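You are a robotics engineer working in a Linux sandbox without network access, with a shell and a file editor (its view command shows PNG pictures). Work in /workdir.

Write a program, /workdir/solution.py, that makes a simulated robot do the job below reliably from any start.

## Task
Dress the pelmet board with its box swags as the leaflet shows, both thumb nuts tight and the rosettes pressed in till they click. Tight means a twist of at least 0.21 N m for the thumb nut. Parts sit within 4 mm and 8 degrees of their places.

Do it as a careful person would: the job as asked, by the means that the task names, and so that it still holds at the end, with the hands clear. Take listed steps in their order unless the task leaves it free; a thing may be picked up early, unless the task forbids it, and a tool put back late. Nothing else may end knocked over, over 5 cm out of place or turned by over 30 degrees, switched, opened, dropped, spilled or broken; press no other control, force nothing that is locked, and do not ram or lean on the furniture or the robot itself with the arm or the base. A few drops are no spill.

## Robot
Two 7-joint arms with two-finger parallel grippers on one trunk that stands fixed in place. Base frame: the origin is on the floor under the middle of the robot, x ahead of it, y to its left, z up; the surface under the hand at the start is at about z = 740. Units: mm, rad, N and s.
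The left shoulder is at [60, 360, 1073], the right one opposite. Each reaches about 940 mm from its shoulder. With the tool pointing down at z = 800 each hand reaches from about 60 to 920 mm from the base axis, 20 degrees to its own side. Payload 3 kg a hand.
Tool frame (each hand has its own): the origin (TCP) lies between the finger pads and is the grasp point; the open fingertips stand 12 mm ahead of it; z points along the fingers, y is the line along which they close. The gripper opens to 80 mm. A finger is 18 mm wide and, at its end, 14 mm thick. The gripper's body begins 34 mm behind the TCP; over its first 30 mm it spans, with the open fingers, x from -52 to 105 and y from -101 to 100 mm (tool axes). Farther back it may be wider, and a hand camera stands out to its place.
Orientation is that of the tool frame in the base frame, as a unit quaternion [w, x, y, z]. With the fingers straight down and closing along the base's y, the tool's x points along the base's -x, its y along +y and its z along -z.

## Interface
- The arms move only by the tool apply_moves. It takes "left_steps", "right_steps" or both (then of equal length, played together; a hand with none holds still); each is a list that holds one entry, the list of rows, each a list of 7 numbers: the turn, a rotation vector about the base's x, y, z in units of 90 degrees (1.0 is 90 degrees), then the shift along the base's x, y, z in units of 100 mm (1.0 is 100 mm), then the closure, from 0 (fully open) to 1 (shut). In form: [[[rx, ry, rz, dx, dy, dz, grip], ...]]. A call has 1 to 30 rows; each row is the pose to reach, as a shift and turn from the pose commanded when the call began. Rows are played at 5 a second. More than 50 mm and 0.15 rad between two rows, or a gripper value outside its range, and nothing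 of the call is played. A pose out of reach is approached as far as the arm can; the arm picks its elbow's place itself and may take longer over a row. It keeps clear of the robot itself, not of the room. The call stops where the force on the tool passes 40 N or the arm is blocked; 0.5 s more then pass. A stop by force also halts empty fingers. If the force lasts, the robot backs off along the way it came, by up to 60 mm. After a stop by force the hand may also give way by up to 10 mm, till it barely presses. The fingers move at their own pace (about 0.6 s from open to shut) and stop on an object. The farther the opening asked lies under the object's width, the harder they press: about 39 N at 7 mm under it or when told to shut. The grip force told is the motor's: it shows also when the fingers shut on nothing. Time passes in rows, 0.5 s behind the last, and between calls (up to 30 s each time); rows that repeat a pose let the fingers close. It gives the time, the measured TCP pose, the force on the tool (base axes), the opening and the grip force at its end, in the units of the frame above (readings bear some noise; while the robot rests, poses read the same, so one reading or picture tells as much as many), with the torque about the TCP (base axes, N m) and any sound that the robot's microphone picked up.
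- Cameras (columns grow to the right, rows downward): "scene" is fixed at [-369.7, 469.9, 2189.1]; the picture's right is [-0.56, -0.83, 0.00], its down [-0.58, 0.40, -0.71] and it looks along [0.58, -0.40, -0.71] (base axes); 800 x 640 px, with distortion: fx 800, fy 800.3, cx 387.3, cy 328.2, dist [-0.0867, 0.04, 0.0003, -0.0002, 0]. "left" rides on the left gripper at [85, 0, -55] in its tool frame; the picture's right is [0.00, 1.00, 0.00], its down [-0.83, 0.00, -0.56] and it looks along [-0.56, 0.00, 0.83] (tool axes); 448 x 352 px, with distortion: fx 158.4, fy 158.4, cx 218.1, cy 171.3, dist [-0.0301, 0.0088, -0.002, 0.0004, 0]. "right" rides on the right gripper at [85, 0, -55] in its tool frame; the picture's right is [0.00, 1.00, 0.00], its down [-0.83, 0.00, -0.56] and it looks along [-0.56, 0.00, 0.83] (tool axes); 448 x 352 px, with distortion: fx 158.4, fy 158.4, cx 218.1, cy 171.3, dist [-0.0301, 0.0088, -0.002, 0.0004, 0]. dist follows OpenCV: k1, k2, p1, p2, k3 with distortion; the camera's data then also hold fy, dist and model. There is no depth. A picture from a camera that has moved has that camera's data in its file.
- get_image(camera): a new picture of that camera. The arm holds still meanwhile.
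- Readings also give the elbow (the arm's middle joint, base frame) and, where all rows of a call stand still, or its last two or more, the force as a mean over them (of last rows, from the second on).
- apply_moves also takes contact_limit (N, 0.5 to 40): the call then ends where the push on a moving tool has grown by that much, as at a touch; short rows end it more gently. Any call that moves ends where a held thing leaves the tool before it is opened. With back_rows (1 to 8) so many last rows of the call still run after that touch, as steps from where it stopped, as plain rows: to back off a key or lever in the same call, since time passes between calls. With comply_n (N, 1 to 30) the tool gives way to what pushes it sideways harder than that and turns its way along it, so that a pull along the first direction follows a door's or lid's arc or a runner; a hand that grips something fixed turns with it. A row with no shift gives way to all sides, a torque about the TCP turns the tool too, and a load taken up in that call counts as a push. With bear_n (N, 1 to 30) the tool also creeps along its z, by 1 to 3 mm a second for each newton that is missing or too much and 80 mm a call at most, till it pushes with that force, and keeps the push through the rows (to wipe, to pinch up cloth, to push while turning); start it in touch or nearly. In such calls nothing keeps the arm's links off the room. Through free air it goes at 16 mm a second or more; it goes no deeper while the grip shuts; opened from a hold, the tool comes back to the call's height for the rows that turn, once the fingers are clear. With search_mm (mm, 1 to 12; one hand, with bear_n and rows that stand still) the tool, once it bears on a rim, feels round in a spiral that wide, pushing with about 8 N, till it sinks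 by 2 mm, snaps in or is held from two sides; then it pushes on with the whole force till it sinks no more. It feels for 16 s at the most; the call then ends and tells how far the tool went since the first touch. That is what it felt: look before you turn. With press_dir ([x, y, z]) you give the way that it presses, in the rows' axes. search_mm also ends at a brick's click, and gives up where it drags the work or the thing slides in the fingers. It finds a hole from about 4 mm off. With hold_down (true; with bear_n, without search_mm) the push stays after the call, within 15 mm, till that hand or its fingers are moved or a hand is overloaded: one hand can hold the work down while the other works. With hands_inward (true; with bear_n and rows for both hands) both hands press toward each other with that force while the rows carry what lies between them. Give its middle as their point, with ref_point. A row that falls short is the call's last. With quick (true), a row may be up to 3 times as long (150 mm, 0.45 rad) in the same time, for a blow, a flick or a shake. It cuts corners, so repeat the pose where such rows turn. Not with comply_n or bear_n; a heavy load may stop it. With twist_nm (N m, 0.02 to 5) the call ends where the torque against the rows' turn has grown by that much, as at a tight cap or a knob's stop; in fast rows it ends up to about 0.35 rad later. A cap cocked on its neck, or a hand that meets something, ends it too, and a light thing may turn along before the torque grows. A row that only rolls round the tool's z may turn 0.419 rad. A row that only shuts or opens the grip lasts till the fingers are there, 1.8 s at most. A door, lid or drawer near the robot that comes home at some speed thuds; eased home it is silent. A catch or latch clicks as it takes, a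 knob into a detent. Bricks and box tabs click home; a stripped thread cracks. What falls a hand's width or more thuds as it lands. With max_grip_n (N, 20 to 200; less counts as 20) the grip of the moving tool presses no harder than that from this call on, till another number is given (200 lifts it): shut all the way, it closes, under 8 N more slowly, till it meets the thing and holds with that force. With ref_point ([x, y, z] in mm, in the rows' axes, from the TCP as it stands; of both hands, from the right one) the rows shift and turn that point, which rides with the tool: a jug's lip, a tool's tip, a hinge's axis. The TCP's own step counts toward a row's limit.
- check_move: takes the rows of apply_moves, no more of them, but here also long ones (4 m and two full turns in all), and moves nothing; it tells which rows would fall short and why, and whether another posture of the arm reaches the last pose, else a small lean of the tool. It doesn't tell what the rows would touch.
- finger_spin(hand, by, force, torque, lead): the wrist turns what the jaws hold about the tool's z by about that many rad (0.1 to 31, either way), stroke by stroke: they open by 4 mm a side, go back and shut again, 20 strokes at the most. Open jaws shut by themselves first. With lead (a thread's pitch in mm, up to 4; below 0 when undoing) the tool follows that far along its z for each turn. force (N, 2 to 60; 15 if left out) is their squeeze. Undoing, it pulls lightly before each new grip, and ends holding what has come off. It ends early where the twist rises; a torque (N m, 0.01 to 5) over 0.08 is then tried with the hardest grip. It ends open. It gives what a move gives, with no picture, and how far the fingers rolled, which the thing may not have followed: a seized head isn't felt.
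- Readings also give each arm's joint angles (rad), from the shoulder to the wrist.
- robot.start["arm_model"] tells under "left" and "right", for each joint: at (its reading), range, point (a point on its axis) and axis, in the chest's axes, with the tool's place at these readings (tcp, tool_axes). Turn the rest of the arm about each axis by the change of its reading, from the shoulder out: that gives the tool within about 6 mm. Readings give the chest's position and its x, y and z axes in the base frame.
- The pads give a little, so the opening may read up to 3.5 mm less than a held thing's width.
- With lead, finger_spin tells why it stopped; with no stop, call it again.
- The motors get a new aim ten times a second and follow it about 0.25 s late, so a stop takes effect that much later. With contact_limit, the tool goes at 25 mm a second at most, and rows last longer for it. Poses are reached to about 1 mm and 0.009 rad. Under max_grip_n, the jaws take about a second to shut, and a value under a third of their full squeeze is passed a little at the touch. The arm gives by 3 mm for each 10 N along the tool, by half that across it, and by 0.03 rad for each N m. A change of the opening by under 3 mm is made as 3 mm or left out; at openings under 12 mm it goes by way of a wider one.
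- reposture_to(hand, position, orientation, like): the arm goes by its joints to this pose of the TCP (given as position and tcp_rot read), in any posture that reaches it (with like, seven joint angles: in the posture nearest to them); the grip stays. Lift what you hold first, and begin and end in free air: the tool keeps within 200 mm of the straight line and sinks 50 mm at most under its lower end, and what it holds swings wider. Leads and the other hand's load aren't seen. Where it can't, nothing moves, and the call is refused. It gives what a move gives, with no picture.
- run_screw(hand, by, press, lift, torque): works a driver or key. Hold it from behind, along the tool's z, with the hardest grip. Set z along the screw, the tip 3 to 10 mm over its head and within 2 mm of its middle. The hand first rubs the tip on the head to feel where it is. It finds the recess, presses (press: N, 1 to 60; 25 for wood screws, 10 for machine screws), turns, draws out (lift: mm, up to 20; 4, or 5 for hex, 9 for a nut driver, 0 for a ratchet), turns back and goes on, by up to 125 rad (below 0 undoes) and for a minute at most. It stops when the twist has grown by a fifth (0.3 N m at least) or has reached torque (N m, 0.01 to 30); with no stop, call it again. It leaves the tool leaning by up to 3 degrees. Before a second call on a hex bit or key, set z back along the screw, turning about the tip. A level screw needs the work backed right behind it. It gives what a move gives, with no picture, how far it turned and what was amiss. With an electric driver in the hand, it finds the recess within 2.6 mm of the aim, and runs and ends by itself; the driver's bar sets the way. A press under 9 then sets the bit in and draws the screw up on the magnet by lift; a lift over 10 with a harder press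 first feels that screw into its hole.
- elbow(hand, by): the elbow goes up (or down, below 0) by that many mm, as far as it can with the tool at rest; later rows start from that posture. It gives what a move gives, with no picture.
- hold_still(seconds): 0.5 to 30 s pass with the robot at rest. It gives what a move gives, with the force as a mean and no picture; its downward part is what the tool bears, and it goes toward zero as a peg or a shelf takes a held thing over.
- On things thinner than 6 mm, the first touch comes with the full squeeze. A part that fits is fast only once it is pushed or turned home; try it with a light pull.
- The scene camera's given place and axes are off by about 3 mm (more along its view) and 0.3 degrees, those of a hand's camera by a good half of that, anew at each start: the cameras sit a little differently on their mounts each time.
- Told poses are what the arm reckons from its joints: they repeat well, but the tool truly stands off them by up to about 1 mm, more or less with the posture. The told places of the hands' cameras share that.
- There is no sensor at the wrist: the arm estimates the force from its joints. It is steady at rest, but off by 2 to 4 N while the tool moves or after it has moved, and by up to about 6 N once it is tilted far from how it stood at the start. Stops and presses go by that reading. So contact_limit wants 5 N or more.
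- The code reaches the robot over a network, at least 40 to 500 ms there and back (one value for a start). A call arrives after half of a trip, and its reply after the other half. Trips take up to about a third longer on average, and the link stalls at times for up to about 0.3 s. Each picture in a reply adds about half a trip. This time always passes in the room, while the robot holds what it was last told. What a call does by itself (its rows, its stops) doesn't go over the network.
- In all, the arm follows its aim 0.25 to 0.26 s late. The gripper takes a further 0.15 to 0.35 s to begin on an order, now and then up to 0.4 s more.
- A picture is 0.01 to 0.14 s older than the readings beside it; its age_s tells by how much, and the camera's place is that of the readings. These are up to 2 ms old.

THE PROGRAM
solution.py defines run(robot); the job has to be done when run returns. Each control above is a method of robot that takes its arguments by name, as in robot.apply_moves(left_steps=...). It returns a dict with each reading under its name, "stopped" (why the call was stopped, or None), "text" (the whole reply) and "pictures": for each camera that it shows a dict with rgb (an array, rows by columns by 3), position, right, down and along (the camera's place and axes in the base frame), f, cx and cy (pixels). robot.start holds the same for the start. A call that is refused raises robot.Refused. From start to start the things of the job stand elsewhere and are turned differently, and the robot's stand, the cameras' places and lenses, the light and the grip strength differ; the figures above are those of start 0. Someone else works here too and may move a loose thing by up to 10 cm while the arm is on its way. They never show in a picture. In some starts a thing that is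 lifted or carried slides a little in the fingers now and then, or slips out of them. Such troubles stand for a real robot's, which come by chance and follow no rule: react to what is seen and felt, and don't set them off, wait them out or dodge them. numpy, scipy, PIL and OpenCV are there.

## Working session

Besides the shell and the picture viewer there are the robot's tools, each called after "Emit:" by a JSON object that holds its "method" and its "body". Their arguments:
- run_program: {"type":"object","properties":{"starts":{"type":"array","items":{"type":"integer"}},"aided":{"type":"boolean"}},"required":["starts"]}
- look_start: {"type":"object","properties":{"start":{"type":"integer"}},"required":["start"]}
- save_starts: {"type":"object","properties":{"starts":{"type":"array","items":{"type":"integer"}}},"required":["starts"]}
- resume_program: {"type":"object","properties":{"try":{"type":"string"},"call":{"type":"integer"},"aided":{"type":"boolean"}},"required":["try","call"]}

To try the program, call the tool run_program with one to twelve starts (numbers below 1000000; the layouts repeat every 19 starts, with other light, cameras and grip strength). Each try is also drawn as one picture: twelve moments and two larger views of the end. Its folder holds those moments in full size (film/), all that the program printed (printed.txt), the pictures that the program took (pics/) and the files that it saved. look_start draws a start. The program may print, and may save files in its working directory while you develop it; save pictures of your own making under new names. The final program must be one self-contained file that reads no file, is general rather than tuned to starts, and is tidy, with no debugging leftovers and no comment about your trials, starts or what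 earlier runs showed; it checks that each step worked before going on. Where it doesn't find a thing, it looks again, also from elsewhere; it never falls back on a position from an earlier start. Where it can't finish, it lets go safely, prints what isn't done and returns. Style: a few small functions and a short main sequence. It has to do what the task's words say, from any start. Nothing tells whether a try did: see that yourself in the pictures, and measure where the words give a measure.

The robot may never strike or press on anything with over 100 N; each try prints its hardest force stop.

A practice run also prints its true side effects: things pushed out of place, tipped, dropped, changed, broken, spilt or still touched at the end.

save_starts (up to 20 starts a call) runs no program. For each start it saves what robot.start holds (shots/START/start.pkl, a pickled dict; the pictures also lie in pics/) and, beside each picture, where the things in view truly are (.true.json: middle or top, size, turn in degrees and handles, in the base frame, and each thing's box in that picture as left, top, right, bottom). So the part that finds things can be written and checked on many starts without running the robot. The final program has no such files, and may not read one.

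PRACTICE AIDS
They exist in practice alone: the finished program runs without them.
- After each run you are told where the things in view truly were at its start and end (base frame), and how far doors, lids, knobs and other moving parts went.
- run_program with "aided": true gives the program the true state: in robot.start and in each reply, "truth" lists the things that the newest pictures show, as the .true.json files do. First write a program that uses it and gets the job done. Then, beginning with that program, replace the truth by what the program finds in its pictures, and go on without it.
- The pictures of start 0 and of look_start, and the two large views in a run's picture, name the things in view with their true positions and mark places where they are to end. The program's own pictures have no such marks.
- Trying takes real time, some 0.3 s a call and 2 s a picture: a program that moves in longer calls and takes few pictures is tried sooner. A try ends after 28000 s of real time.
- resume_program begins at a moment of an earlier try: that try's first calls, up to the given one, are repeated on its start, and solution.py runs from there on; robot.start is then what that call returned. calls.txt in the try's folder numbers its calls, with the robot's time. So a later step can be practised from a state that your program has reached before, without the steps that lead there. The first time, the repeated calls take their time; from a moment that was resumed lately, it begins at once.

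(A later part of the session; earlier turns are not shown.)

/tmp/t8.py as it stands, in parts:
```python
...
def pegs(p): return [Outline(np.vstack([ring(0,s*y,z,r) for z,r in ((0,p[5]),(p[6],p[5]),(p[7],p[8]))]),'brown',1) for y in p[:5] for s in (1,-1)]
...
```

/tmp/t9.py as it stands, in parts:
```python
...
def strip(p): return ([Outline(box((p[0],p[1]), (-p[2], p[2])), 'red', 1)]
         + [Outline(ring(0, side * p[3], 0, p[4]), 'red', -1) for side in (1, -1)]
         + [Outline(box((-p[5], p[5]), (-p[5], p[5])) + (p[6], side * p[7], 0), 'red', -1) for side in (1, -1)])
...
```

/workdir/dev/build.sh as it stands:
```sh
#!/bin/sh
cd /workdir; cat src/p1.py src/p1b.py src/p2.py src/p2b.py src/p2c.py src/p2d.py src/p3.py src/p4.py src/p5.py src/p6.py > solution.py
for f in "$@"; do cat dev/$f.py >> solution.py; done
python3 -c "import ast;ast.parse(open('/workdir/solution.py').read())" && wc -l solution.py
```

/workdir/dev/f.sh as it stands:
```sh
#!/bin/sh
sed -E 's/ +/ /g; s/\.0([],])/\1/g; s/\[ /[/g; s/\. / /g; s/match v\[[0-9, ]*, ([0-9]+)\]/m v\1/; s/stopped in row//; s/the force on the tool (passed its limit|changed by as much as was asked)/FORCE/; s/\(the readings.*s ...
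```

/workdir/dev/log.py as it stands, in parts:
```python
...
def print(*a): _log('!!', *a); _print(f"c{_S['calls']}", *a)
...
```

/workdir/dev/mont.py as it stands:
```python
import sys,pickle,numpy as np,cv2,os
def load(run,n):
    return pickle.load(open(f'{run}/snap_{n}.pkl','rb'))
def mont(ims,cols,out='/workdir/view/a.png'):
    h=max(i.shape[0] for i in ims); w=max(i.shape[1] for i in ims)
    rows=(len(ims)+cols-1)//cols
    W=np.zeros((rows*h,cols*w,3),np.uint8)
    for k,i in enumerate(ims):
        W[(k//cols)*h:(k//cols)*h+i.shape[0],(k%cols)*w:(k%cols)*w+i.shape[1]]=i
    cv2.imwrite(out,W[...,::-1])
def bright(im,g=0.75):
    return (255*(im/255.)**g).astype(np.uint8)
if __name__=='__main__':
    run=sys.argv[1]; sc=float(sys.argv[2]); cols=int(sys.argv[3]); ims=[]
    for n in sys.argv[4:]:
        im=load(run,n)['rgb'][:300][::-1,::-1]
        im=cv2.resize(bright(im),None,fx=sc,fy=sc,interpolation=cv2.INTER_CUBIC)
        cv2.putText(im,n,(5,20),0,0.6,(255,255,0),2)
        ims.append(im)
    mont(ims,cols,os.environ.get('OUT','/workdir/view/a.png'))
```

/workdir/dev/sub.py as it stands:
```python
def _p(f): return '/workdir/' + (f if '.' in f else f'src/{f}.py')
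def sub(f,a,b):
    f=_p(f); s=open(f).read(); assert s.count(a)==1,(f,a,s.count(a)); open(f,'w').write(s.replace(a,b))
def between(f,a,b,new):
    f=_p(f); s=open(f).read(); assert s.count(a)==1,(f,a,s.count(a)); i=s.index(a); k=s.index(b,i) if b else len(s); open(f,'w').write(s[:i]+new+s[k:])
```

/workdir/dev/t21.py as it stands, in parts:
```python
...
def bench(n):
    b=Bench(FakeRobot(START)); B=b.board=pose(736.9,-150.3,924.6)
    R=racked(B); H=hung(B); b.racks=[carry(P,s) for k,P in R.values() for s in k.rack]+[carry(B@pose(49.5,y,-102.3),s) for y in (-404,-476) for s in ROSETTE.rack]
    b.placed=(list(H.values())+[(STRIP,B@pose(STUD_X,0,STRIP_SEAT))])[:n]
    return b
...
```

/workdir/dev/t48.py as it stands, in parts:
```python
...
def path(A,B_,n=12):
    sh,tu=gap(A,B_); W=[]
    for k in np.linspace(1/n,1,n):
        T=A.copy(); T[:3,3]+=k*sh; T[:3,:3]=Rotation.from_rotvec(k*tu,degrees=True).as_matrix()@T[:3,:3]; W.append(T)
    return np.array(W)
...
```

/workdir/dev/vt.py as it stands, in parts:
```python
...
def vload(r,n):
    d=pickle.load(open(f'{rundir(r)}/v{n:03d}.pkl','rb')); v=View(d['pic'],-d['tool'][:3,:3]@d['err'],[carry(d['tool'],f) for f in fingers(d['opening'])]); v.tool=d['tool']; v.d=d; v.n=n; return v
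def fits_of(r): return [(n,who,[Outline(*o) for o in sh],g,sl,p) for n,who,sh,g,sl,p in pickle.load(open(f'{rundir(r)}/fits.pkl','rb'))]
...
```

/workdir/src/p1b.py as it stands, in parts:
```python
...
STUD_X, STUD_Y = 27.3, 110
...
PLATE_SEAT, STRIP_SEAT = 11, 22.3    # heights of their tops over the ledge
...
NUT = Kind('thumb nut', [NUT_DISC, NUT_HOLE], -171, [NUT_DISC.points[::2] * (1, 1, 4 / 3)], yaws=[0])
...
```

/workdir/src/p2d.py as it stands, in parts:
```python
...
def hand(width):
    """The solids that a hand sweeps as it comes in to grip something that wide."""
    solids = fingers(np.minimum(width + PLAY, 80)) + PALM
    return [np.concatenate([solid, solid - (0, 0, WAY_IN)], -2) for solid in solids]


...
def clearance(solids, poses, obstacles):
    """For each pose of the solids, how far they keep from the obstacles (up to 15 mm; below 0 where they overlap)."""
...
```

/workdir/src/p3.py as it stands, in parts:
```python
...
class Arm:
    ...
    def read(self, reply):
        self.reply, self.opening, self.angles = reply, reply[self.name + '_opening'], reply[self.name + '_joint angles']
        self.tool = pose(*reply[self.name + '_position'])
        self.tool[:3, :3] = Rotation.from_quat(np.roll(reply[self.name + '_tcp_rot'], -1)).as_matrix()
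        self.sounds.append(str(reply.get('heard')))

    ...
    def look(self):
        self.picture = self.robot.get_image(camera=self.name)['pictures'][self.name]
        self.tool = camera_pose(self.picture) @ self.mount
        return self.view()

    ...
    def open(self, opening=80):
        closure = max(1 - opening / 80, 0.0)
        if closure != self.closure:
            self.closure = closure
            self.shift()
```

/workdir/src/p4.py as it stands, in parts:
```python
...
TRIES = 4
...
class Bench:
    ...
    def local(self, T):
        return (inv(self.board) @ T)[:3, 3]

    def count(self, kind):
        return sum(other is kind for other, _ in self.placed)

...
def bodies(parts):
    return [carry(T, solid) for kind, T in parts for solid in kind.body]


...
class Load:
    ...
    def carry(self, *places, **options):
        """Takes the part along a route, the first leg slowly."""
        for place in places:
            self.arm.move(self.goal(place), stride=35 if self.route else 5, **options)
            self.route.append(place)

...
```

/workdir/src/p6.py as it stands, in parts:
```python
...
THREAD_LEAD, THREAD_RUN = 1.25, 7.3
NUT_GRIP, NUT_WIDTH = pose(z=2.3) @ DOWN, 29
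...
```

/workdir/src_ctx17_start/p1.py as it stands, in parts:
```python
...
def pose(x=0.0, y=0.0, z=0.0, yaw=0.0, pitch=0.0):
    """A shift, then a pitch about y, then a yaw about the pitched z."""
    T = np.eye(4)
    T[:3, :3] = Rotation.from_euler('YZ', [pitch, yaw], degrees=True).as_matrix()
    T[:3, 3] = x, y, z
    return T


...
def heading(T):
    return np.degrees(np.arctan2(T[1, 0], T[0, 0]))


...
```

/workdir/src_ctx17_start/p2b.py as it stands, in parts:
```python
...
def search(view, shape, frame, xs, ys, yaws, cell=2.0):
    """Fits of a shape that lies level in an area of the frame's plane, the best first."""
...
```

Emit:
{"method": "run_program", "body": {"starts": [259,260,261,263,264,265,266,267,268,269,270,271]}}

```text
start 259: the program ran to its end; ended at 1028 s after 409 calls; force stops 0; side effects: none; picture: runs/081_start259/film.png
truly, at the start (base frame, mm): sample swag middle [587.0, 235.0, 815.0], turned -90.0 degrees; sample swag middle [587.0, -535.0, 815.0], turned -90.0 degrees; pleated tail middle [733.0, 160.0, 832.0], turned -90.0 degrees; pleated tail middle [733.0, -460.0, 832.0], turned -90.0 degrees; fabric bell middle [732.0, 260.0, 858.0], turned -90.0 degrees; cover strip middle [676.0, -141.0, 756.0], turned -94.0 degrees; thumb nut middle [555.0, -13.0, 747.0], turned -107.0 degrees; gold rosette middle [760.0, -554.0, 814.0], turned -90.0 degrees; thumb nut middle [550.0, -263.0, 747.0], turned -116.0 degrees; gold rosette middle [760.0, -626.0, 814.0], turned -90.0 degrees
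truly, at the end (base frame, mm): sample swag middle [727.0, -36.0, 870.0], turned -90.0 degrees; sample swag middle [726.0, -265.0, 870.0], turned -90.0 degrees; pleated tail middle [724.0, 52.0, 852.0], turned -90.0 degrees; pleated tail middle [723.0, -352.0, 851.0], turned -91.0 degrees; fabric bell middle [722.0, -150.0, 877.0], turned -90.0 degrees; cover strip middle [752.0, -151.0, 943.0], turned -90.0 degrees; thumb nut middle [764.0, -40.0, 956.0], turned -124.0 degrees; gold rosette middle [715.0, -353.0, 943.0], turned -90.0 degrees; thumb nut middle [764.0, -260.0, 956.0], turned -124.0 degrees; gold rosette middle [716.0, 51.0, 943.0], turned -90.0 degrees

start 260: the program ran to its end; ended at 995 s after 384 calls; force stops 0; side effects: none; picture: runs/081_start260/film.png
truly, at the start (base frame, mm): sample swag middle [587.0, 235.0, 815.0], turned -90.0 degrees; sample swag middle [587.0, -535.0, 815.0], turned -90.0 degrees; pleated tail middle [733.0, 160.0, 832.0], turned -90.0 degrees; pleated tail middle [733.0, -460.0, 832.0], turned -90.0 degrees; fabric bell middle [732.0, 260.0, 858.0], turned -90.0 degrees; cover strip middle [650.0, -132.0, 756.0], turned -90.0 degrees; thumb nut middle [562.0, -8.0, 747.0], turned -110.0 degrees; gold rosette middle [760.0, -554.0, 814.0], turned -90.0 degrees; thumb nut middle [558.0, -251.0, 747.0], turned -93.0 degrees; gold rosette middle [760.0, -626.0, 814.0], turned -90.0 degrees
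truly, at the end (base frame, mm): sample swag middle [727.0, -37.0, 870.0], turned -90.0 degrees; sample swag middle [726.0, -265.0, 870.0], turned -90.0 degrees; pleated tail middle [724.0, 52.0, 852.0], turned -90.0 degrees; pleated tail middle [723.0, -353.0, 852.0], turned -90.0 degrees; fabric bell middle [722.0, -151.0, 877.0], turned -90.0 degrees; cover strip middle [752.0, -151.0, 943.0], turned -90.0 degrees; thumb nut middle [764.0, -260.0, 956.0], turned -122.0 degrees; gold rosette middle [715.0, -353.0, 943.0], turned -90.0 degrees; thumb nut middle [764.0, -40.0, 956.0], turned -106.0 degrees; gold rosette middle [715.0, 51.0, 943.0], turned -90.0 degrees

start 261: the program ran to its end; ended at 1318 s after 454 calls; force stops 0; side effects: none; picture: runs/081_start261/film.png
truly, at the start (base frame, mm): sample swag middle [587.0, 235.0, 815.0], turned -90.0 degrees; sample swag middle [587.0, -535.0, 815.0], turned -90.0 degrees; pleated tail middle [733.0, 160.0, 832.0], turned -90.0 degrees; pleated tail middle [733.0, -460.0, 832.0], turned -90.0 degrees; fabric bell middle [732.0, 260.0, 858.0], turned -90.0 degrees; cover strip middle [656.0, -137.0, 756.0], turned -92.0 degrees; thumb nut middle [550.0, -16.0, 747.0], turned -109.0 degrees; gold rosette middle [760.0, -554.0, 814.0], turned -90.0 degrees; thumb nut middle [559.0, -253.0, 747.0], turned -112.0 degrees; gold rosette middle [760.0, -626.0, 814.0], turned -90.0 degrees
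truly, at the end (base frame, mm): sample swag middle [727.0, -36.0, 870.0], turned -90.0 degrees; sample swag middle [727.0, -265.0, 870.0], turned -90.0 degrees; pleated tail middle [724.0, 51.0, 852.0], turned -90.0 degrees; pleated tail middle [724.0, -352.0, 852.0], turned -90.0 degrees; fabric bell middle [722.0, -150.0, 877.0], turned -90.0 degrees; cover strip middle [752.0, -150.0, 943.0], turned -90.0 degrees; thumb nut middle [764.0, -260.0, 956.0], turned -126.0 degrees; gold rosette middle [715.0, -352.0, 943.0], turned -90.0 degrees; thumb nut middle [764.0, -40.0, 956.0], turned -125.0 degrees; gold rosette middle [716.0, 52.0, 943.0], turned -90.0 degrees
c228 the cover strip does not go on; 7 more tries
c305 stopped in row 6 (right hand): the held thing left the tool; 7 more tries

start 263: the program ran to its end; ended at 1011 s after 376 calls; force stops 0; side effects: none; picture: runs/081_start263/film.png
truly, at the start (base frame, mm): sample swag middle [587.0, 235.0, 815.0], turned -90.0 degrees; sample swag middle [587.0, -535.0, 815.0], turned -90.0 degrees; pleated tail middle [733.0, 160.0, 832.0], turned -90.0 degrees; pleated tail middle [733.0, -460.0, 832.0], turned -90.0 degrees; fabric bell middle [732.0, 260.0, 858.0], turned -90.0 degrees; cover strip middle [674.0, -169.0, 756.0], turned -86.0 degrees; thumb nut middle [547.0, -76.0, 747.0], turned -82.0 degrees; gold rosette middle [760.0, -554.0, 814.0], turned -90.0 degrees; thumb nut middle [563.0, -249.0, 747.0], turned -107.0 degrees; gold rosette middle [760.0, -626.0, 814.0], turned -90.0 degrees
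truly, at the end (base frame, mm): sample swag middle [727.0, -36.0, 870.0], turned -90.0 degrees; sample swag middle [727.0, -265.0, 870.0], turned -90.0 degrees; pleated tail middle [724.0, 52.0, 852.0], turned -90.0 degrees; pleated tail middle [723.0, -353.0, 852.0], turned -90.0 degrees; fabric bell middle [722.0, -150.0, 878.0], turned -90.0 degrees; cover strip middle [752.0, -150.0, 943.0], turned -90.0 degrees; thumb nut middle [764.0, -260.0, 956.0], turned -80.0 degrees; gold rosette middle [715.0, -352.0, 943.0], turned -90.0 degrees; thumb nut middle [764.0, -40.0, 956.0], turned -114.0 degrees; gold rosette middle [715.0, 52.0, 943.0], turned -90.0 degrees

start 264: the program ran to its end; ended at 1093 s after 368 calls; force stops 0; side effects: none; picture: runs/081_start264/film.png
truly, at the start (base frame, mm): sample swag middle [587.0, 235.0, 815.0], turned -90.0 degrees; sample swag middle [587.0, -535.0, 815.0], turned -90.0 degrees; pleated tail middle [733.0, 160.0, 832.0], turned -90.0 degrees; pleated tail middle [733.0, -460.0, 832.0], turned -90.0 degrees; fabric bell middle [732.0, 260.0, 858.0], turned -90.0 degrees; cover strip middle [646.0, -141.0, 756.0], turned -86.0 degrees; thumb nut middle [543.0, -99.0, 747.0], turned -86.0 degrees; gold rosette middle [760.0, -554.0, 814.0], turned -90.0 degrees; thumb nut middle [548.0, -214.0, 747.0], turned -82.0 degrees; gold rosette middle [760.0, -626.0, 814.0], turned -90.0 degrees
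truly, at the end (base frame, mm): sample swag middle [726.0, -36.0, 870.0], turned -90.0 degrees; sample swag middle [727.0, -265.0, 870.0], turned -90.0 degrees; pleated tail middle [723.0, 52.0, 852.0], turned -90.0 degrees; pleated tail middle [724.0, -352.0, 852.0], turned -90.0 degrees; fabric bell middle [722.0, -150.0, 877.0], turned -90.0 degrees; cover strip middle [751.0, -149.0, 943.0], turned -90.0 degrees; thumb nut middle [764.0, -40.0, 956.0], turned -90.0 degrees; gold rosette middle [714.0, -351.0, 943.0], turned -90.0 degrees; thumb nut middle [764.0, -260.0, 956.0], turned -84.0 degrees; gold rosette middle [716.0, 53.0, 943.0], turned -90.0 degrees
c236 the thumb nut is not where it was; 7 more tries

start 265: the program ran to its end; ended at 1045 s after 376 calls; force stops 0; side effects: none; picture: runs/081_start265/film.png
truly, at the start (base frame, mm): sample swag middle [587.0, 235.0, 815.0], turned -90.0 degrees; sample swag middle [587.0, -535.0, 815.0], turned -90.0 degrees; pleated tail middle [733.0, 160.0, 832.0], turned -90.0 degrees; pleated tail middle [733.0, -460.0, 832.0], turned -90.0 degrees; fabric bell middle [732.0, 260.0, 858.0], turned -90.0 degrees; cover strip middle [656.0, -150.0, 756.0], turned -88.0 degrees; thumb nut middle [566.0, -109.0, 747.0], turned -114.0 degrees; gold rosette middle [760.0, -554.0, 814.0], turned -90.0 degrees; thumb nut middle [546.0, -185.0, 747.0], turned -79.0 degrees; gold rosette middle [760.0, -626.0, 814.0], turned -90.0 degrees
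truly, at the end (base frame, mm): sample swag middle [727.0, -37.0, 870.0], turned -90.0 degrees; sample swag middle [727.0, -265.0, 870.0], turned -90.0 degrees; pleated tail middle [723.0, 51.0, 852.0], turned -90.0 degrees; pleated tail middle [724.0, -352.0, 852.0], turned -90.0 degrees; fabric bell middle [722.0, -150.0, 878.0], turned -90.0 degrees; cover strip middle [752.0, -151.0, 943.0], turned -90.0 degrees; thumb nut middle [764.0, -40.0, 956.0], turned -122.0 degrees; gold rosette middle [715.0, -353.0, 943.0], turned -90.0 degrees; thumb nut middle [764.0, -260.0, 956.0], turned -86.0 degrees; gold rosette middle [716.0, 51.0, 943.0], turned -90.0 degrees

start 266: the program ran to its end; ended at 3835 s after 2072 calls; force stops 0; side effects: none; picture: runs/081_start266/film.png
truly, at the start (base frame, mm): sample swag middle [587.0, 235.0, 815.0], turned -90.0 degrees; sample swag middle [587.0, -535.0, 815.0], turned -90.0 degrees; pleated tail middle [733.0, 160.0, 832.0], turned -90.0 degrees; pleated tail middle [733.0, -460.0, 832.0], turned -90.0 degrees; fabric bell middle [732.0, 260.0, 858.0], turned -90.0 degrees; cover strip middle [647.0, -173.0, 756.0], turned -90.0 degrees; thumb nut middle [576.0, -148.0, 747.0], turned -62.0 degrees; gold rosette middle [761.0, -554.0, 814.0], turned -90.0 degrees; thumb nut middle [548.0, -91.0, 747.0], turned -84.0 degrees; gold rosette middle [761.0, -626.0, 814.0], turned -90.0 degrees
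truly, at the end (base frame, mm): sample swag middle [727.0, -36.0, 870.0], turned -90.0 degrees; sample swag middle [727.0, -265.0, 870.0], turned -90.0 degrees; pleated tail middle [724.0, 52.0, 851.0], turned -90.0 degrees; pleated tail middle [723.0, -353.0, 851.0], turned -90.0 degrees; fabric bell middle [722.0, -149.0, 877.0], turned -91.0 degrees; cover strip middle [751.0, -150.0, 943.0], turned -90.0 degrees; thumb nut middle [587.0, -89.0, 762.0], turned -66.0 degrees; gold rosette middle [761.0, -554.0, 814.0], turned -90.0 degrees; thumb nut middle [589.0, -89.0, 747.0], turned -67.0 degrees; gold rosette middle [761.0, -626.0, 814.0], turned -90.0 degrees
c475 the thumb nut cannot be gripped squarely; 7 more tries
c702 the thumb nut cannot be gripped squarely; 6 more tries
c932 the thumb nut cannot be gripped squarely; 5 more tries
c1159 the thumb nut cannot be gripped squarely; 4 more tries
c1386 the thumb nut cannot be gripped squarely; 3 more tries
c1616 the thumb nut cannot be gripped squarely; 2 more tries
c1843 the thumb nut cannot be gripped squarely; 1 more tries
c2070 the thumb nut cannot be gripped squarely; 0 more tries
c2070 Gave up: the thumb nut cannot be gripped squarely. Not done: the right thumb nut, tightening it, the left thumb nut, tightening it, the left rosette, pressing it in, the right rosette, pressing it in

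start 267: the program ran to its end; ended at 1027 s after 349 calls; force stops 0; side effects: none; picture: runs/081_start267/film.png
truly, at the start (base frame, mm): sample swag middle [587.0, 235.0, 815.0], turned -90.0 degrees; sample swag middle [587.0, -535.0, 815.0], turned -90.0 degrees; pleated tail middle [733.0, 160.0, 832.0], turned -90.0 degrees; pleated tail middle [733.0, -460.0, 832.0], turned -90.0 degrees; fabric bell middle [732.0, 260.0, 858.0], turned -90.0 degrees; cover strip middle [665.0, -131.0, 756.0], turned -95.0 degrees; thumb nut middle [560.0, -51.0, 747.0], turned -120.0 degrees; gold rosette middle [760.0, -554.0, 814.0], turned -90.0 degrees; thumb nut middle [583.0, -154.0, 747.0], turned -87.0 degrees; gold rosette middle [760.0, -626.0, 814.0], turned -90.0 degrees
truly, at the end (base frame, mm): sample swag middle [727.0, -36.0, 870.0], turned -90.0 degrees; sample swag middle [727.0, -264.0, 870.0], turned -90.0 degrees; pleated tail middle [723.0, 52.0, 852.0], turned -90.0 degrees; pleated tail middle [723.0, -353.0, 852.0], turned -90.0 degrees; fabric bell middle [721.0, -151.0, 878.0], turned -90.0 degrees; cover strip middle [751.0, -151.0, 943.0], turned -90.0 degrees; thumb nut middle [764.0, -260.0, 956.0], turned -125.0 degrees; gold rosette middle [714.0, -353.0, 943.0], turned -90.0 degrees; thumb nut middle [764.0, -40.0, 956.0], turned -89.0 degrees; gold rosette middle [715.0, 51.0, 943.0], turned -91.0 degrees

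start 268: the program ran to its end; ended at 942 s after 345 calls; force stops 0; side effects: none; picture: runs/081_start268/film.png
truly, at the start (base frame, mm): sample swag middle [587.0, 235.0, 815.0], turned -90.0 degrees; sample swag middle [587.0, -535.0, 815.0], turned -90.0 degrees; pleated tail middle [733.0, 160.0, 832.0], turned -90.0 degrees; pleated tail middle [733.0, -460.0, 832.0], turned -90.0 degrees; fabric bell middle [732.0, 260.0, 858.0], turned -90.0 degrees; cover strip middle [650.0, -171.0, 756.0], turned -90.0 degrees; thumb nut middle [586.0, -142.0, 747.0], turned -96.0 degrees; gold rosette middle [760.0, -554.0, 814.0], turned -90.0 degrees; thumb nut middle [573.0, -209.0, 747.0], turned -102.0 degrees; gold rosette middle [760.0, -626.0, 814.0], turned -90.0 degrees
truly, at the end (base frame, mm): sample swag middle [726.0, -36.0, 870.0], turned -90.0 degrees; sample swag middle [727.0, -265.0, 870.0], turned -90.0 degrees; pleated tail middle [723.0, 52.0, 852.0], turned -90.0 degrees; pleated tail middle [723.0, -353.0, 852.0], turned -90.0 degrees; fabric bell middle [722.0, -150.0, 877.0], turned -90.0 degrees; cover strip middle [752.0, -150.0, 943.0], turned -90.0 degrees; thumb nut middle [764.0, -40.0, 956.0], turned -106.0 degrees; gold rosette middle [715.0, -352.0, 943.0], turned -90.0 degrees; thumb nut middle [764.0, -260.0, 956.0], turned -118.0 degrees; gold rosette middle [715.0, 52.0, 943.0], turned -90.0 degrees

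start 269: the program ran to its end; ended at 1020 s after 390 calls; force stops 0; side effects: none; picture: runs/081_start269/film.png
truly, at the start (base frame, mm): sample swag middle [587.0, 235.0, 815.0], turned -90.0 degrees; sample swag middle [587.0, -535.0, 815.0], turned -90.0 degrees; pleated tail middle [733.0, 160.0, 832.0], turned -90.0 degrees; pleated tail middle [733.0, -460.0, 832.0], turned -90.0 degrees; fabric bell middle [732.0, 260.0, 858.0], turned -90.0 degrees; cover strip middle [657.0, -127.0, 756.0], turned -90.0 degrees; thumb nut middle [576.0, -159.0, 747.0], turned -100.0 degrees; gold rosette middle [760.0, -554.0, 814.0], turned -90.0 degrees; thumb nut middle [569.0, -102.0, 747.0], turned -119.0 degrees; gold rosette middle [760.0, -626.0, 814.0], turned -90.0 degrees
truly, at the end (base frame, mm): sample swag middle [726.0, -36.0, 870.0], turned -90.0 degrees; sample swag middle [727.0, -265.0, 870.0], turned -90.0 degrees; pleated tail middle [723.0, 52.0, 852.0], turned -90.0 degrees; pleated tail middle [724.0, -353.0, 851.0], turned -90.0 degrees; fabric bell middle [722.0, -150.0, 877.0], turned -90.0 degrees; cover strip middle [752.0, -150.0, 943.0], turned -90.0 degrees; thumb nut middle [764.0, -260.0, 956.0], turned -115.0 degrees; gold rosette middle [715.0, -352.0, 943.0], turned -90.0 degrees; thumb nut middle [764.0, -40.0, 956.0], turned -101.0 degrees; gold rosette middle [715.0, 52.0, 943.0], turned -90.0 degrees
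c35 the thumb nut is not where it was; 7 more tries
c103 stopped in row 6 (right hand): the held thing left the tool; 7 more tries

start 270: the program ran to its end; ended at 997 s after 355 calls; force stops 0; side effects: none; picture: runs/081_start270/film.png
truly, at the start (base frame, mm): sample swag middle [587.0, 235.0, 815.0], turned -90.0 degrees; sample swag middle [587.0, -535.0, 815.0], turned -90.0 degrees; pleated tail middle [733.0, 160.0, 832.0], turned -90.0 degrees; pleated tail middle [733.0, -460.0, 832.0], turned -90.0 degrees; fabric bell middle [732.0, 260.0, 858.0], turned -90.0 degrees; cover strip middle [667.0, -142.0, 756.0], turned -99.0 degrees; thumb nut middle [555.0, -64.0, 747.0], turned -104.0 degrees; gold rosette middle [760.0, -554.0, 814.0], turned -90.0 degrees; thumb nut middle [551.0, -140.0, 747.0], turned -95.0 degrees; gold rosette middle [760.0, -626.0, 814.0], turned -90.0 degrees
truly, at the end (base frame, mm): sample swag middle [726.0, -36.0, 870.0], turned -90.0 degrees; sample swag middle [727.0, -265.0, 870.0], turned -90.0 degrees; pleated tail middle [723.0, 52.0, 852.0], turned -90.0 degrees; pleated tail middle [724.0, -353.0, 852.0], turned -90.0 degrees; fabric bell middle [722.0, -151.0, 877.0], turned -90.0 degrees; cover strip middle [751.0, -151.0, 943.0], turned -90.0 degrees; thumb nut middle [764.0, -260.0, 956.0], turned -111.0 degrees; gold rosette middle [715.0, -353.0, 943.0], turned -90.0 degrees; thumb nut middle [764.0, -40.0, 956.0], turned -110.0 degrees; gold rosette middle [715.0, 51.0, 943.0], turned -90.0 degrees
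c19 the thumb nut is not where it was; 7 more tries

start 271: the program ran to its end; ended at 1230 s after 442 calls; force stops 0; side effects: none; picture: runs/081_start271/film.png
truly, at the start (base frame, mm): sample swag middle [587.0, 235.0, 815.0], turned -90.0 degrees; sample swag middle [587.0, -535.0, 815.0], turned -90.0 degrees; pleated tail middle [733.0, 160.0, 832.0], turned -90.0 degrees; pleated tail middle [733.0, -460.0, 832.0], turned -90.0 degrees; fabric bell middle [732.0, 260.0, 858.0], turned -90.0 degrees; cover strip middle [641.0, -157.0, 756.0], turned -87.0 degrees; thumb nut middle [552.0, -100.0, 747.0], turned -100.0 degrees; gold rosette middle [760.0, -554.0, 814.0], turned -90.0 degrees; thumb nut middle [552.0, -173.0, 747.0], turned -115.0 degrees; gold rosette middle [760.0, -626.0, 814.0], turned -90.0 degrees
truly, at the end (base frame, mm): sample swag middle [727.0, -36.0, 870.0], turned -90.0 degrees; sample swag middle [727.0, -265.0, 870.0], turned -90.0 degrees; pleated tail middle [724.0, 52.0, 852.0], turned -90.0 degrees; pleated tail middle [723.0, -352.0, 851.0], turned -89.0 degrees; fabric bell middle [722.0, -150.0, 877.0], turned -90.0 degrees; cover strip middle [752.0, -151.0, 943.0], turned -90.0 degrees; thumb nut middle [764.0, -260.0, 956.0], turned -111.0 degrees; gold rosette middle [715.0, -353.0, 943.0], turned -90.0 degrees; thumb nut middle [764.0, -40.0, 956.0], turned 11.0 degrees; gold rosette middle [715.0, 51.0, 943.0], turned -90.0 degrees
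c35 the thumb nut is not where it was; 7 more tries
c281 stopped in row 4 (right hand): the held thing left the tool; 7 more tries
```

```bash
cd /workdir && awk '/== set_nut/{p=1} p' runs/081_start266/log.txt | dev/f.sh 150 | grep -v "open/" | head -30; echo; awk '/== lay_strip/{p=1} /== set_nut/{p=0} p' runs/081_start261/log.txt | grep -E "measure|sink/|!!|home_in" | dev/f.sh 130 | head -30; grep -A1 "survey" runs/081_start261/log.txt | dev/f.sh 170 | tail -2
```

```text
== set_nut [-1] call 247
 c252 v54 search [-194.8 106 -0 ] [0.6 1 ] | [-75.6 -137.7 -0 ] [0.4 0.4] | [-199.1 84.7 0 ] [0.2 0.2]
 c255 v55 search [-195.1 100.2 -0 ] [1 1.] | [-90.4 -141.4 0 ] [0.4 0 ] | [-137.9 348.2 0 ] [0.5 0 ]
 c258 v56 search [-194.9 111.5 -0 ] [0.9 1 ] | [-140.4 -411.8 0 ] [0.1 0.4] | [-141.7 -350.7 0 ] [0.4 0.1]
 c261 v57 search [-198 106.1 0 ] [0.5 1 ] | [-24.8 -246.7 -0 ] [0.3 0.5] | [-25.5 244 0 ] [0.3 0.4]
 c265 v58 search [-1.9 428.2 -0 ] [0.4 0 ] | [105.5 344.9 0 ] [0.3 0 ] | [103.4 452.9 -0 ] [0.2 0 ]
 c268 v59 search [26.6 -476.4 -0 ] [0.3 0.2] | [89.3 -499.4 -0 ] [0.5 0 ] | [31.9 -396.7 0 ] [0.4 0 ]
 c271 v60 search [144.3 499.4 -0 ] [0.3 0.4] | [-137.7 424.4 -0 ] [0.6 0 ] | [-2.4 289.2 -0 ] [0.4 0 ]
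 c274 v61 search [42.7 -410.1 -0 ] [0.6 0.1] | [49.9 -518.2 -0 ] [0.6 0 ] | [101.2 -515.8 0 ] [0.6 0 ]
 c277 v62 search [-147.6 298.8 -0 ] [0.4 0 ] | [-139.4 343.1 0 ] [0.4 0 ] | [-143.9 320.4 -0 ] [0.3 0 ]
 c280 v63 search [84.7 -372.1 -0 ] [0.6 0 ] | [85.1 -462 0 ] [0.5 0 ] | [28.9 -478.3 0 ] [0.5 0 ]
 c283 v64 search [-17.4 -25.2 0 ] [0.2 0.2] | [-17.9 145.7 0 ] [0.1 0.2] | [-17.5 99.5 -0 ] [0.1 0.2]
 c286 v65 search [-17 -42.5 -0 ] [0.1 0.4] | [-17.3 29.9 0 ] [0.2 0.2] | [-16.3 -203 -0 ] [0.1 0.2]
 c289 v66 home_in at [-199.24 107.83 -170.91 -0 0 0.03] moved [-1.29 1.77 -0.07 -0 0 0.03] [0.18 0.35]
 c293 v67 home_in at [-199.86 107.59 -170.97 0 0 0 ] moved [-1.9 1.53 -0.14 0 0 0 ] [0.32 0.55]
 c297 t503 r sink/apply_ [-197.91 105.67 -171.61 -0.01 -0.11 0.02] F [-1.1, 1.2, 1] o 46.7 row 13 (right hand): touch 
 c302 t514 r sink/apply_ [-149.11 61.08 -171.8 -0.01 0.46 0.02] F [-0.9, 1.6, -0.5] o 27.5 row 20 (right hand): touch 
 c309 v69 search [-142.8 64.6 -0 ] [0.7 1 ] | [-77 -137.5 0 ] [0.2 0.4] | [-80.1 152.8 0 ] [0.4 0 ]
 c312 v70 search [-142.8 58.9 -0 ] [0.7 1 ] | [-137.4 348.7 0 ] [0.5 0 ] | [-129.7 388.8 0 ] [0.4 0 ]
 c315 v71 search [-142.7 69.7 -0 ] [0.7 1 ] | [-142.1 -350.8 0 ] [0.4 0 ] | [-134.1 -374.6 -0 ] [0.4 0 ]
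 c318 v72 search [-146.5 64.4 0 ] [0.6 1 ] | [-24.5 -246.7 -0 ] [0.3 0.5] | [-25.1 242.6 0 ] [0.3 0.5]
 c321 v73 search [-141.3 336.9 0 ] [0.4 0.2] | [38 248.9 -0 ] [0.3 0 ] | [106.2 448.8 -0 ] [0.2 0 ]
 c324 v74 search [31.9 -396.8 -0 ] [0.5 0.2] | [88.1 -500.7 -0 ] [0.5 0 ] | [89.1 -400.9 0 ] [0.5 0 ]
 c327 v75 search [-110.5 452.8 0 ] [0.4 0.6] | [143.4 500.1 -0 ] [0.3 0.4] | [-137.6 423.1 -0 ] [0.5 0 ]
 c330 v76 search [50.7 -518.5 -0 ] [0.6 0 ] | [104.3 -514.4 0 ] [0.5 0 ] | [44.4 -409.7 -0 ] [0.5 0 ]
 c333 v77 search [71.7 380 0 ] [0.2 0.4] | [-139.8 342 -0 ] [0.5 0 ] | [-147.4 298.7 -0 ] [0.5 0 ]
 c336 v78 search [85.7 -372 -0 ] [0.5 0.2] | [29 -478 0.] [0.5 0 ] | [85.1 -471.4 -0 ] [0.4 0 ]
 c339 v79 search [-17.4 -25.7 -0 ] [0.3 0.2] | [-17.4 -1.8 -0 ] [0.1 0.3] | [-17.7 84.2 -0 ] [0.2 0.2]
 c342 v80 search [-17.3 -44.3 -0 ] [0.1 0.4] | [-16.4 -202.5 -0 ] [0.2 0.2] | [-17.3 -8.1 -0 ] [0.2 0.2]
 c345 v81 home_in at [-146.59 61.29 -170.85 -0 0 0.07] moved [-0.07 -3.11 0.04 -0 0 0.07] [0.41 0.1 ]

 c187 v39 home_in at [-122.95 14.84 -163.4 -0.01 0 -0.64] moved [0.94 2.01 1.02 -0.01 -0 -0.07] [1 0 1 0 0.]
 c195 v40 measure at moved [0.18 0.07 -0.1 0 0.04 -0.28] [1 0 0.85 0 0 ]
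 c199 t400 r sink/apply_ [14.55 -59.09 51.55 0.18 -0.05 89.62] F [1.3, 1.1, 0.4] o 51.6 row 10 (right hand): touch 
 c200 v41 measure at moved [-0.06 0.02 -0.11 -0.01 0.12 0.01] [0.97 0 0.9 0 0 ]
 c202 v42 measure at moved [0.01 0.02 -0 0 0.03 -0.01] [0.97 0 0.9 0 0 ]
 c205 t408 r sink/apply_ [14.76 -60.49 51.95 0.56 -0.05 89.62] F [-0.2, 0.5, 0.4] o 51.6 row 10 (right hand): touch 
 c206 v43 measure at moved [-0.04 -0.01 0 0.02 0.24 0.06] [0.97 0 0.9 0 0 ]
 c208 v44 measure at moved [0.08 0.02 0.01 0.01 0.06 -0 ] [1 0 0.85 0 0 ]
 c211 t416 r sink/apply_ [14.05 -58.19 50.45 0.05 -0.81 89.62] F [1.3, 0, -1.1] o 51.6 row 11 (right hand): touch 
 c212 v45 measure at moved [-0.08 -0.01 -0.03 0.03 -0.37 0.07] [0.97 0 0.95 0 0 ]
 c214 v46 measure at moved [0.05 0.01 -0.02 0.02 -0.04 -0 ] [1 0 1 0 0.]
 c226 t435 r sink/apply_ [14.26 -59.59 51.45 0.18 -0.17 89.7 ] F [0.6, 0.7, -0.5] o 51.6 row 9 (right hand): touch 
 c227 v47 measure at moved [0.03 0.02 0.03 0.05 0.12 0.04] [0.97 0 0.95 0 0 ]
!! the cover strip does not go on; 7 more tries
 c234 t450 r sink/apply_ [-135.57 -43.93 -160.43 0.3 -0.43 89.29] F [0, 0.6, 0.4] o 51.6 row 20 (right hand): touch 
 c245 v50 home_in at [-121.17 15 -163.46 -0.01 0 -0.58] moved [0.89 1.69 0.9 -0.01 -0 -0.06] [1 0 1 0 0.]
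 c253 v51 measure at moved [-0.21 0.01 -0.37 0.03 -0.02 -0 ] [1 0 0.85 0 0 ]
 c266 t511 r sink/apply_ [14.36 -60.18 45.75 0.56 -0.3 89.78] F [-2.4, -0.1, 2.5] o 51.6 
 c267 v52 measure at moved [0.14 0.03 -0.16 0.01 -1.2 0.11] [0.97 0 0.8 0 0 ]
 c269 v53 measure at moved [0.03 0.02 -0.06 0.02 -0.14 0.01] [0.97 0 0.85 0 0 ]
 c278 t527 r sink/apply_ [13.86 -60.89 50.05 -1.1 0.97 90.1 ] F [1.7, 1.6, -0.9] o 51.6 row 10 (right hand): touch 
 c279 v54 measure at moved [0.03 0.01 -0.02 -0 0.12 -0.02] [0.97 0 0.85 0 0 ]
 c281 v55 measure at moved [-0.14 0.02 0.02 0.02 0.27 -0.02] [1 0 1 0 0.]
 c287 t539 r sink/apply_ [14.05 -59.28 44.35 -0.34 0.97 90.1 ] F [-0.2, -0.7, -1.8] o 51.6 
 c288 v56 measure at moved [0.02 -0.01 -0.02 0.03 0.16 0.04] [0.97 0 1 0 0 ]
 c289 t544 r sink/apply_ [14.06 -59.86 26.65 -0.46 0.84 90.1 ] F [0.8, 0.3, 1.2] o 51.6 
 c6 v4 survey at [1.57 0.24 -0.21 -0.01 0 -0.17] moved [1.57 0.24 -0.21 -0.01 0 -0.17] [1 1 1 1 1 1 0.83 0 1 0 ]
 board [738.75 -150.74 924.69 -0.06 0 -0.1 ] eye [array([-0.75, -0.02, -0.1 ]), array([-4.12, -0.33, 5.02])]
```

```bash
cd /workdir && cat > /tmp/e3.py <<'EOF'
import sys; sys.path.insert(0,'/workdir/dev')
from sub import sub
sub('p6', """        room = clearance(hand(NUT_WIDTH), places @ NUT_GRIP, bodies(near)).clip(None, 8)
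""", """        gripped = NUT.body + [carry(NUT_GRIP, solid) for solid in hand(NUT_WIDTH)]
        room = clearance(gripped, places, bodies(near)).clip(None, 8)
""")
EOF
python3 /tmp/e3.py; cat > dev/t61.py <<'EOF'
from vt import *
import re,os
rows=[]
for r in sorted(glob.glob('/workdir/runs/0[4-8][0-9]_start*')):
    name=os.path.basename(r)
    if name[:3] not in ('043','057','070','073','080','081') or int(name.split('start')[1])%19==15: continue
    F=fits_of(name); s=[f for f in F if f[1]=='survey']
    if not s: continue
    n,who,sh,g,sl,p=s[0]
    d=vload(name,n).d
    log=open(r+'/log.txt').read(); part=log.split('== lay_strip')[1].split('== set_nut')[0] if '== lay_strip' in log else ''
    sinks=[l for l in part.splitlines() if 'sink/' in l and re.search(r'\[ *1[2-6]\.',l)]
    rows.append(np.r_[int(name.split('start')[1]),g[0,3]-736.9,g[1,3]+150.3,heading(g),p[0,3]-736.9,p[1,3]+150.3,p[2,3]-924.6,heading(p),d['err'],len(sinks)])
R=np.array(rows); np.save('/tmp/R.npy',R)
print('n',len(R)); print('mean',R[:,1:].mean(0)); print('sd  ',R[:,1:].std(0))
print(R[(R[:,-1]>2)|(abs(R[:,4]-R[:,4].mean())>1)].round(2))
print(np.corrcoef(R[:,1:11].T).round(1)[[0,3]])
EOF
cd dev && python3 t61.py
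```

```text
n 67
mean [-0.43 -0.3  -0.01  0.35 -0.33 -0.06 -0.09 -0.23 -0.36 -0.56  1.99]
sd   [0.43 0.63 0.14 0.68 0.8  0.51 0.12 1.41 1.16 2.06 1.06]
[[221.    -0.24   1.09  -0.01  -0.67   0.03   0.55  -0.01  -1.34   0.91   1.75   0.  ]
 [225.    -0.05   0.44   0.08   0.17   0.9    1.02  -0.    -1.81   0.38  -1.05   3.  ]
 [233.    -0.76   0.07   0.25  -0.77   0.37   0.12   0.08   1.49  -1.11  -0.7    2.  ]
 [239.    -0.93   0.09   0.21  -0.76   0.27  -0.42   0.01  -0.7   -1.12  -0.42   2.  ]
 [241.     0.49  -1.13  -0.07   1.75  -0.25   0.38  -0.15  -1.13   0.84   1.26   2.  ]
 [242.    -0.42   0.39   0.05   0.82  -0.56  -0.7   -0.06  -2.47  -1.03  -0.75   4.  ]
 [258.    -0.33  -0.37  -0.32  -0.75   0.42  -0.64  -0.37   1.54   0.17  -1.16   2.  ]
 [259.    -0.47  -1.63  -0.19   1.55  -1.67  -0.36  -0.33  -0.61  -0.62   0.11   5.  ]
 [261.     0.28  -0.69   0.07   1.85  -0.44   0.09  -0.1   -0.75  -0.02  -0.1    8.  ]
 [271.     0.1   -1.03   0.07   1.93  -0.94   0.72  -0.04   1.7    1.84  -3.     2.  ]]
[[ 1.  -0.2 -0.1  0.3  0.1  0.3 -0.1  0.2  0.3 -0.2]
 [ 0.3 -0.4 -0.2  1.  -0.3  0.1 -0.2 -0.3  0.2  0.2]]
```

```bash
cd /workdir && cat > dev/t62.py <<'EOF'
from vt import *
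import re,os
rows=[]
for r in sorted(glob.glob('/workdir/runs/0[4-8][0-9]_start*')):
    name=os.path.basename(r)
    if name[:3] not in ('057','070','073','080','081') or int(name.split('start')[1])%19==15: continue
    F=fits_of(name); s=[f for f in F if f[1]=='survey']
    ss=[f for f in F if f[1]=='see_strip' and vload(name,f[0]).d['hand']=='right']
    if not s or not ss: continue
    n,who,sh,g,sl,p=s[0]; d=vload(name,n).d; last=vload(name,ss[0][0]).d
    # pegs seen by the right hand while hanging
    L=[f for f in F if f[1]=='locate' and vload(name,f[0]).d['hand']=='right']
    Ll=[f for f in F if f[1]=='locate' and vload(name,f[0]).d['hand']=='left']
    lx=np.mean([f[5][0,3]-736.9 for f in L]); llx=np.mean([f[5][0,3]-736.9 for f in Ll])
    log=open(r+'/log.txt').read(); part=log.split('== lay_strip')[1].split('== set_nut')[0]
    sinks=[l for l in part.splitlines() if 'sink/' in l and re.search(r'\[ *1[2-6]\.',l)]
    Fx=[float(l.split('F [')[1].split(',')[0]) for l in sinks][-2:]
    rows.append(np.r_[int(name.split('start')[1]),g[0,3]-736.9,p[0,3]-736.9,lx,llx,ss[0][5][0,3]-764.2,last['err'][1]-d['err'][1],np.mean(Fx),len(sinks)])
R=np.array(rows); print('start first survey pegsR pegsL seen derr Fx n')
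print('n',len(R)); print('mean',R[:,1:].mean(0)); print('sd  ',R[:,1:].std(0))
print(R[(R[:,-1]>2)|(abs(R[:,2]-R[:,2].mean())>1)].round(2))
print(np.corrcoef(R[:,1:8].T).round(1))
EOF
cd dev && python3 t62.py
```

```text
start first survey pegsR pegsL seen derr Fx n
n 50
mean [-0.41  0.36  0.44  0.05  0.5  -0.01 -0.22  2.24]
sd   [0.43 0.71 0.82 0.57 0.58 0.03 1.49 0.97]
[[225.    -0.05   0.17  -0.02  -0.41   0.63  -0.01   2.25   3.  ]
 [233.    -0.76  -0.77  -1.18   0.75  -0.51  -0.08  -1.9    2.  ]
 [239.    -0.93  -0.76  -0.92   0.18  -0.32  -0.03  -0.45   2.  ]
 [241.     0.49   1.75   2.1   -0.39   1.94   0.    -2.15   2.  ]
 [242.    -0.42   0.82   0.84   1.41   0.21  -0.01   0.     4.  ]
 [258.    -0.33  -0.75  -0.36  -1.02   0.17  -0.1    0.4    2.  ]
 [259.    -0.47   1.55   2.15   0.19   0.93  -0.04  -0.75   5.  ]
 [261.     0.28   1.85   1.83   1.16   0.91   0.01   0.3    8.  ]
 [271.     0.1    1.93   1.77   0.06   0.93   0.04  -0.45   2.  ]]
[[ 1.   0.4  0.4 -0.1  0.5  0.2  0.3]
 [ 0.4  1.   0.9  0.2  0.7  0.3 -0.2]
 [ 0.4  0.9  1.   0.   0.7  0.3 -0.2]
 [-0.1  0.2  0.   1.  -0.1  0.  -0.1]
 [ 0.5  0.7  0.7 -0.1  1.   0.4 -0.2]
 [ 0.2  0.3  0.3  0.   0.4  1.   0. ]
 [ 0.3 -0.2 -0.2 -0.1 -0.2  0.   1. ]]
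```

```bash
cd /workdir && cat > /tmp/e4.py <<'EOF'
import sys; sys.path.insert(0,'/workdir/dev')
from sub import sub
sub('p6', '''    """Finds the board, and measures it as the hand that will lay the strip on its studs sees it."""''',
'''    """Finds the board and measures it again as the hand that will lay the strip sees it. In depth, both looks count."""''')
sub('p6', """    bench.board = pegs.pose


def lay_strip""", """    bench.board = pegs.pose @ pose(-bench.local(pegs.pose)[0] / 2)


def lay_strip""")
sub('p6', '''    """Threads the strip onto both studs, aiming a little to either side after a miss, and lets it down."""
    seat = bench.board @ pose(STUD_X, 0, STRIP_SEAT)
    aims, before = (seat @ pose(y=y) for y in (0, -1, 1, 0)), seat @ pose(-20, 0, 42)
''', '''    """Threads the strip onto both studs, aiming a little aside after a miss, and lets it down."""
    seat = bench.board @ pose(STUD_X, 0, STRIP_SEAT)
    aims, before = (seat @ pose(*aside) for aside in ASIDES), seat @ pose(-20, 0, 42)
''')
sub('p6', """THREAD_LEAD, THREAD_RUN""", """ASIDES = (0, 0), (-1.2, 0), (0, -1.1), (0, 1.1), (1.2, 0)
THREAD_LEAD, THREAD_RUN""")
sub('p4', """        arm = self.arm
        for _ in range(TRIES):
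            view = arm.look()""", """        arm = self.arm
        for _ in range(1 + TRIES):
            view = arm.look()""")
sub('p6', '''    """Finds the board and measures it again as the hand that will lay the strip sees it. In depth, both looks count."""''',
'''    """Finds the board and measures it again with the hand turned as for the strip. In depth, both looks count."""''')
EOF
python3 /tmp/e4.py; awk 'length > 120 {print FILENAME":"FNR": "length}' src/*.py; dev/build.sh log
for s in 080_start258 081_start261 081_start269 081_start271; do echo "-- $s"; grep -E "^==|^!!|PLAN" runs/$s/log.txt | grep -B1 -A1 "^!!" | dev/f.sh 100 | tr '\n' ';' | cut -c1-900; echo; done
cat runs/08[01]_start*/log.txt | grep TIGHT | awk '{print $3}' | sort | uniq -c
```

```text
1672 solution.py
-- 080_start258
== hang ['swag', -114] call 84;!!  5 (right hand): the held thing left the tool; 7 more tries;== hang ['bell', 0] call 121;!!  6 (left hand): the held thing left the tool; 7 more tries; PLAN [('lL', [-28, 0, -52], [0.9, -0, -0.3], 46)] down [0.02 -0.04 -1 ] out [-25 -159 23.] 29s;!!  3 (left hand): FORCE; 6 more tries; PLAN [('l', [-32, 0, -61], [1, 0, 0], 48), ('r', [-13, 0, 5], [0, 0, -1], 48)] down [0.18 -0.01 -0.;--;== set_nut [-1] call 398;!!  3 (right hand): the held thing left the tool; 7 more tries;== tighten [-1] call 437;== set_nut [1] call 450;!!  9 (right hand): the held thing left the tool; 7 more tries;!!  4 (right hand): the held thing left the tool; 6 more tries;== tighten [1] call 569;

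-- 081_start261
== lay_strip [] call 178;!! the cover strip does not go on; 7 more tries;== set_nut [-1] call 292;!!  6 (right hand): the held thing left the tool; 7 more tries;== tighten [-1] call 327;

-- 081_start269
== free_strip [] call 6;!! the thumb nut is not where it was; 7 more tries;== hang ['swag', 114] call 70;== hang ['swag', -114] call 92;!!  6 (right hand): the held thing left the tool; 7 more tries;== hang ['bell', 0] call 126;

-- 081_start271
== free_strip [] call 6;!! the thumb nut is not where it was; 7 more tries;== hang ['swag', 114] call 70;--;== set_nut [1] call 268;!!  4 (right hand): the held thing left the tool; 7 more tries;== tighten [1] call 350;

     15 carry/lay_strip
      1 carry/level_strip
     22 carry/set_rosette
     26 draw_forward/free_strip
      2 let_go/set_down
      1 put_back/attempt
      3 rise/travel
```

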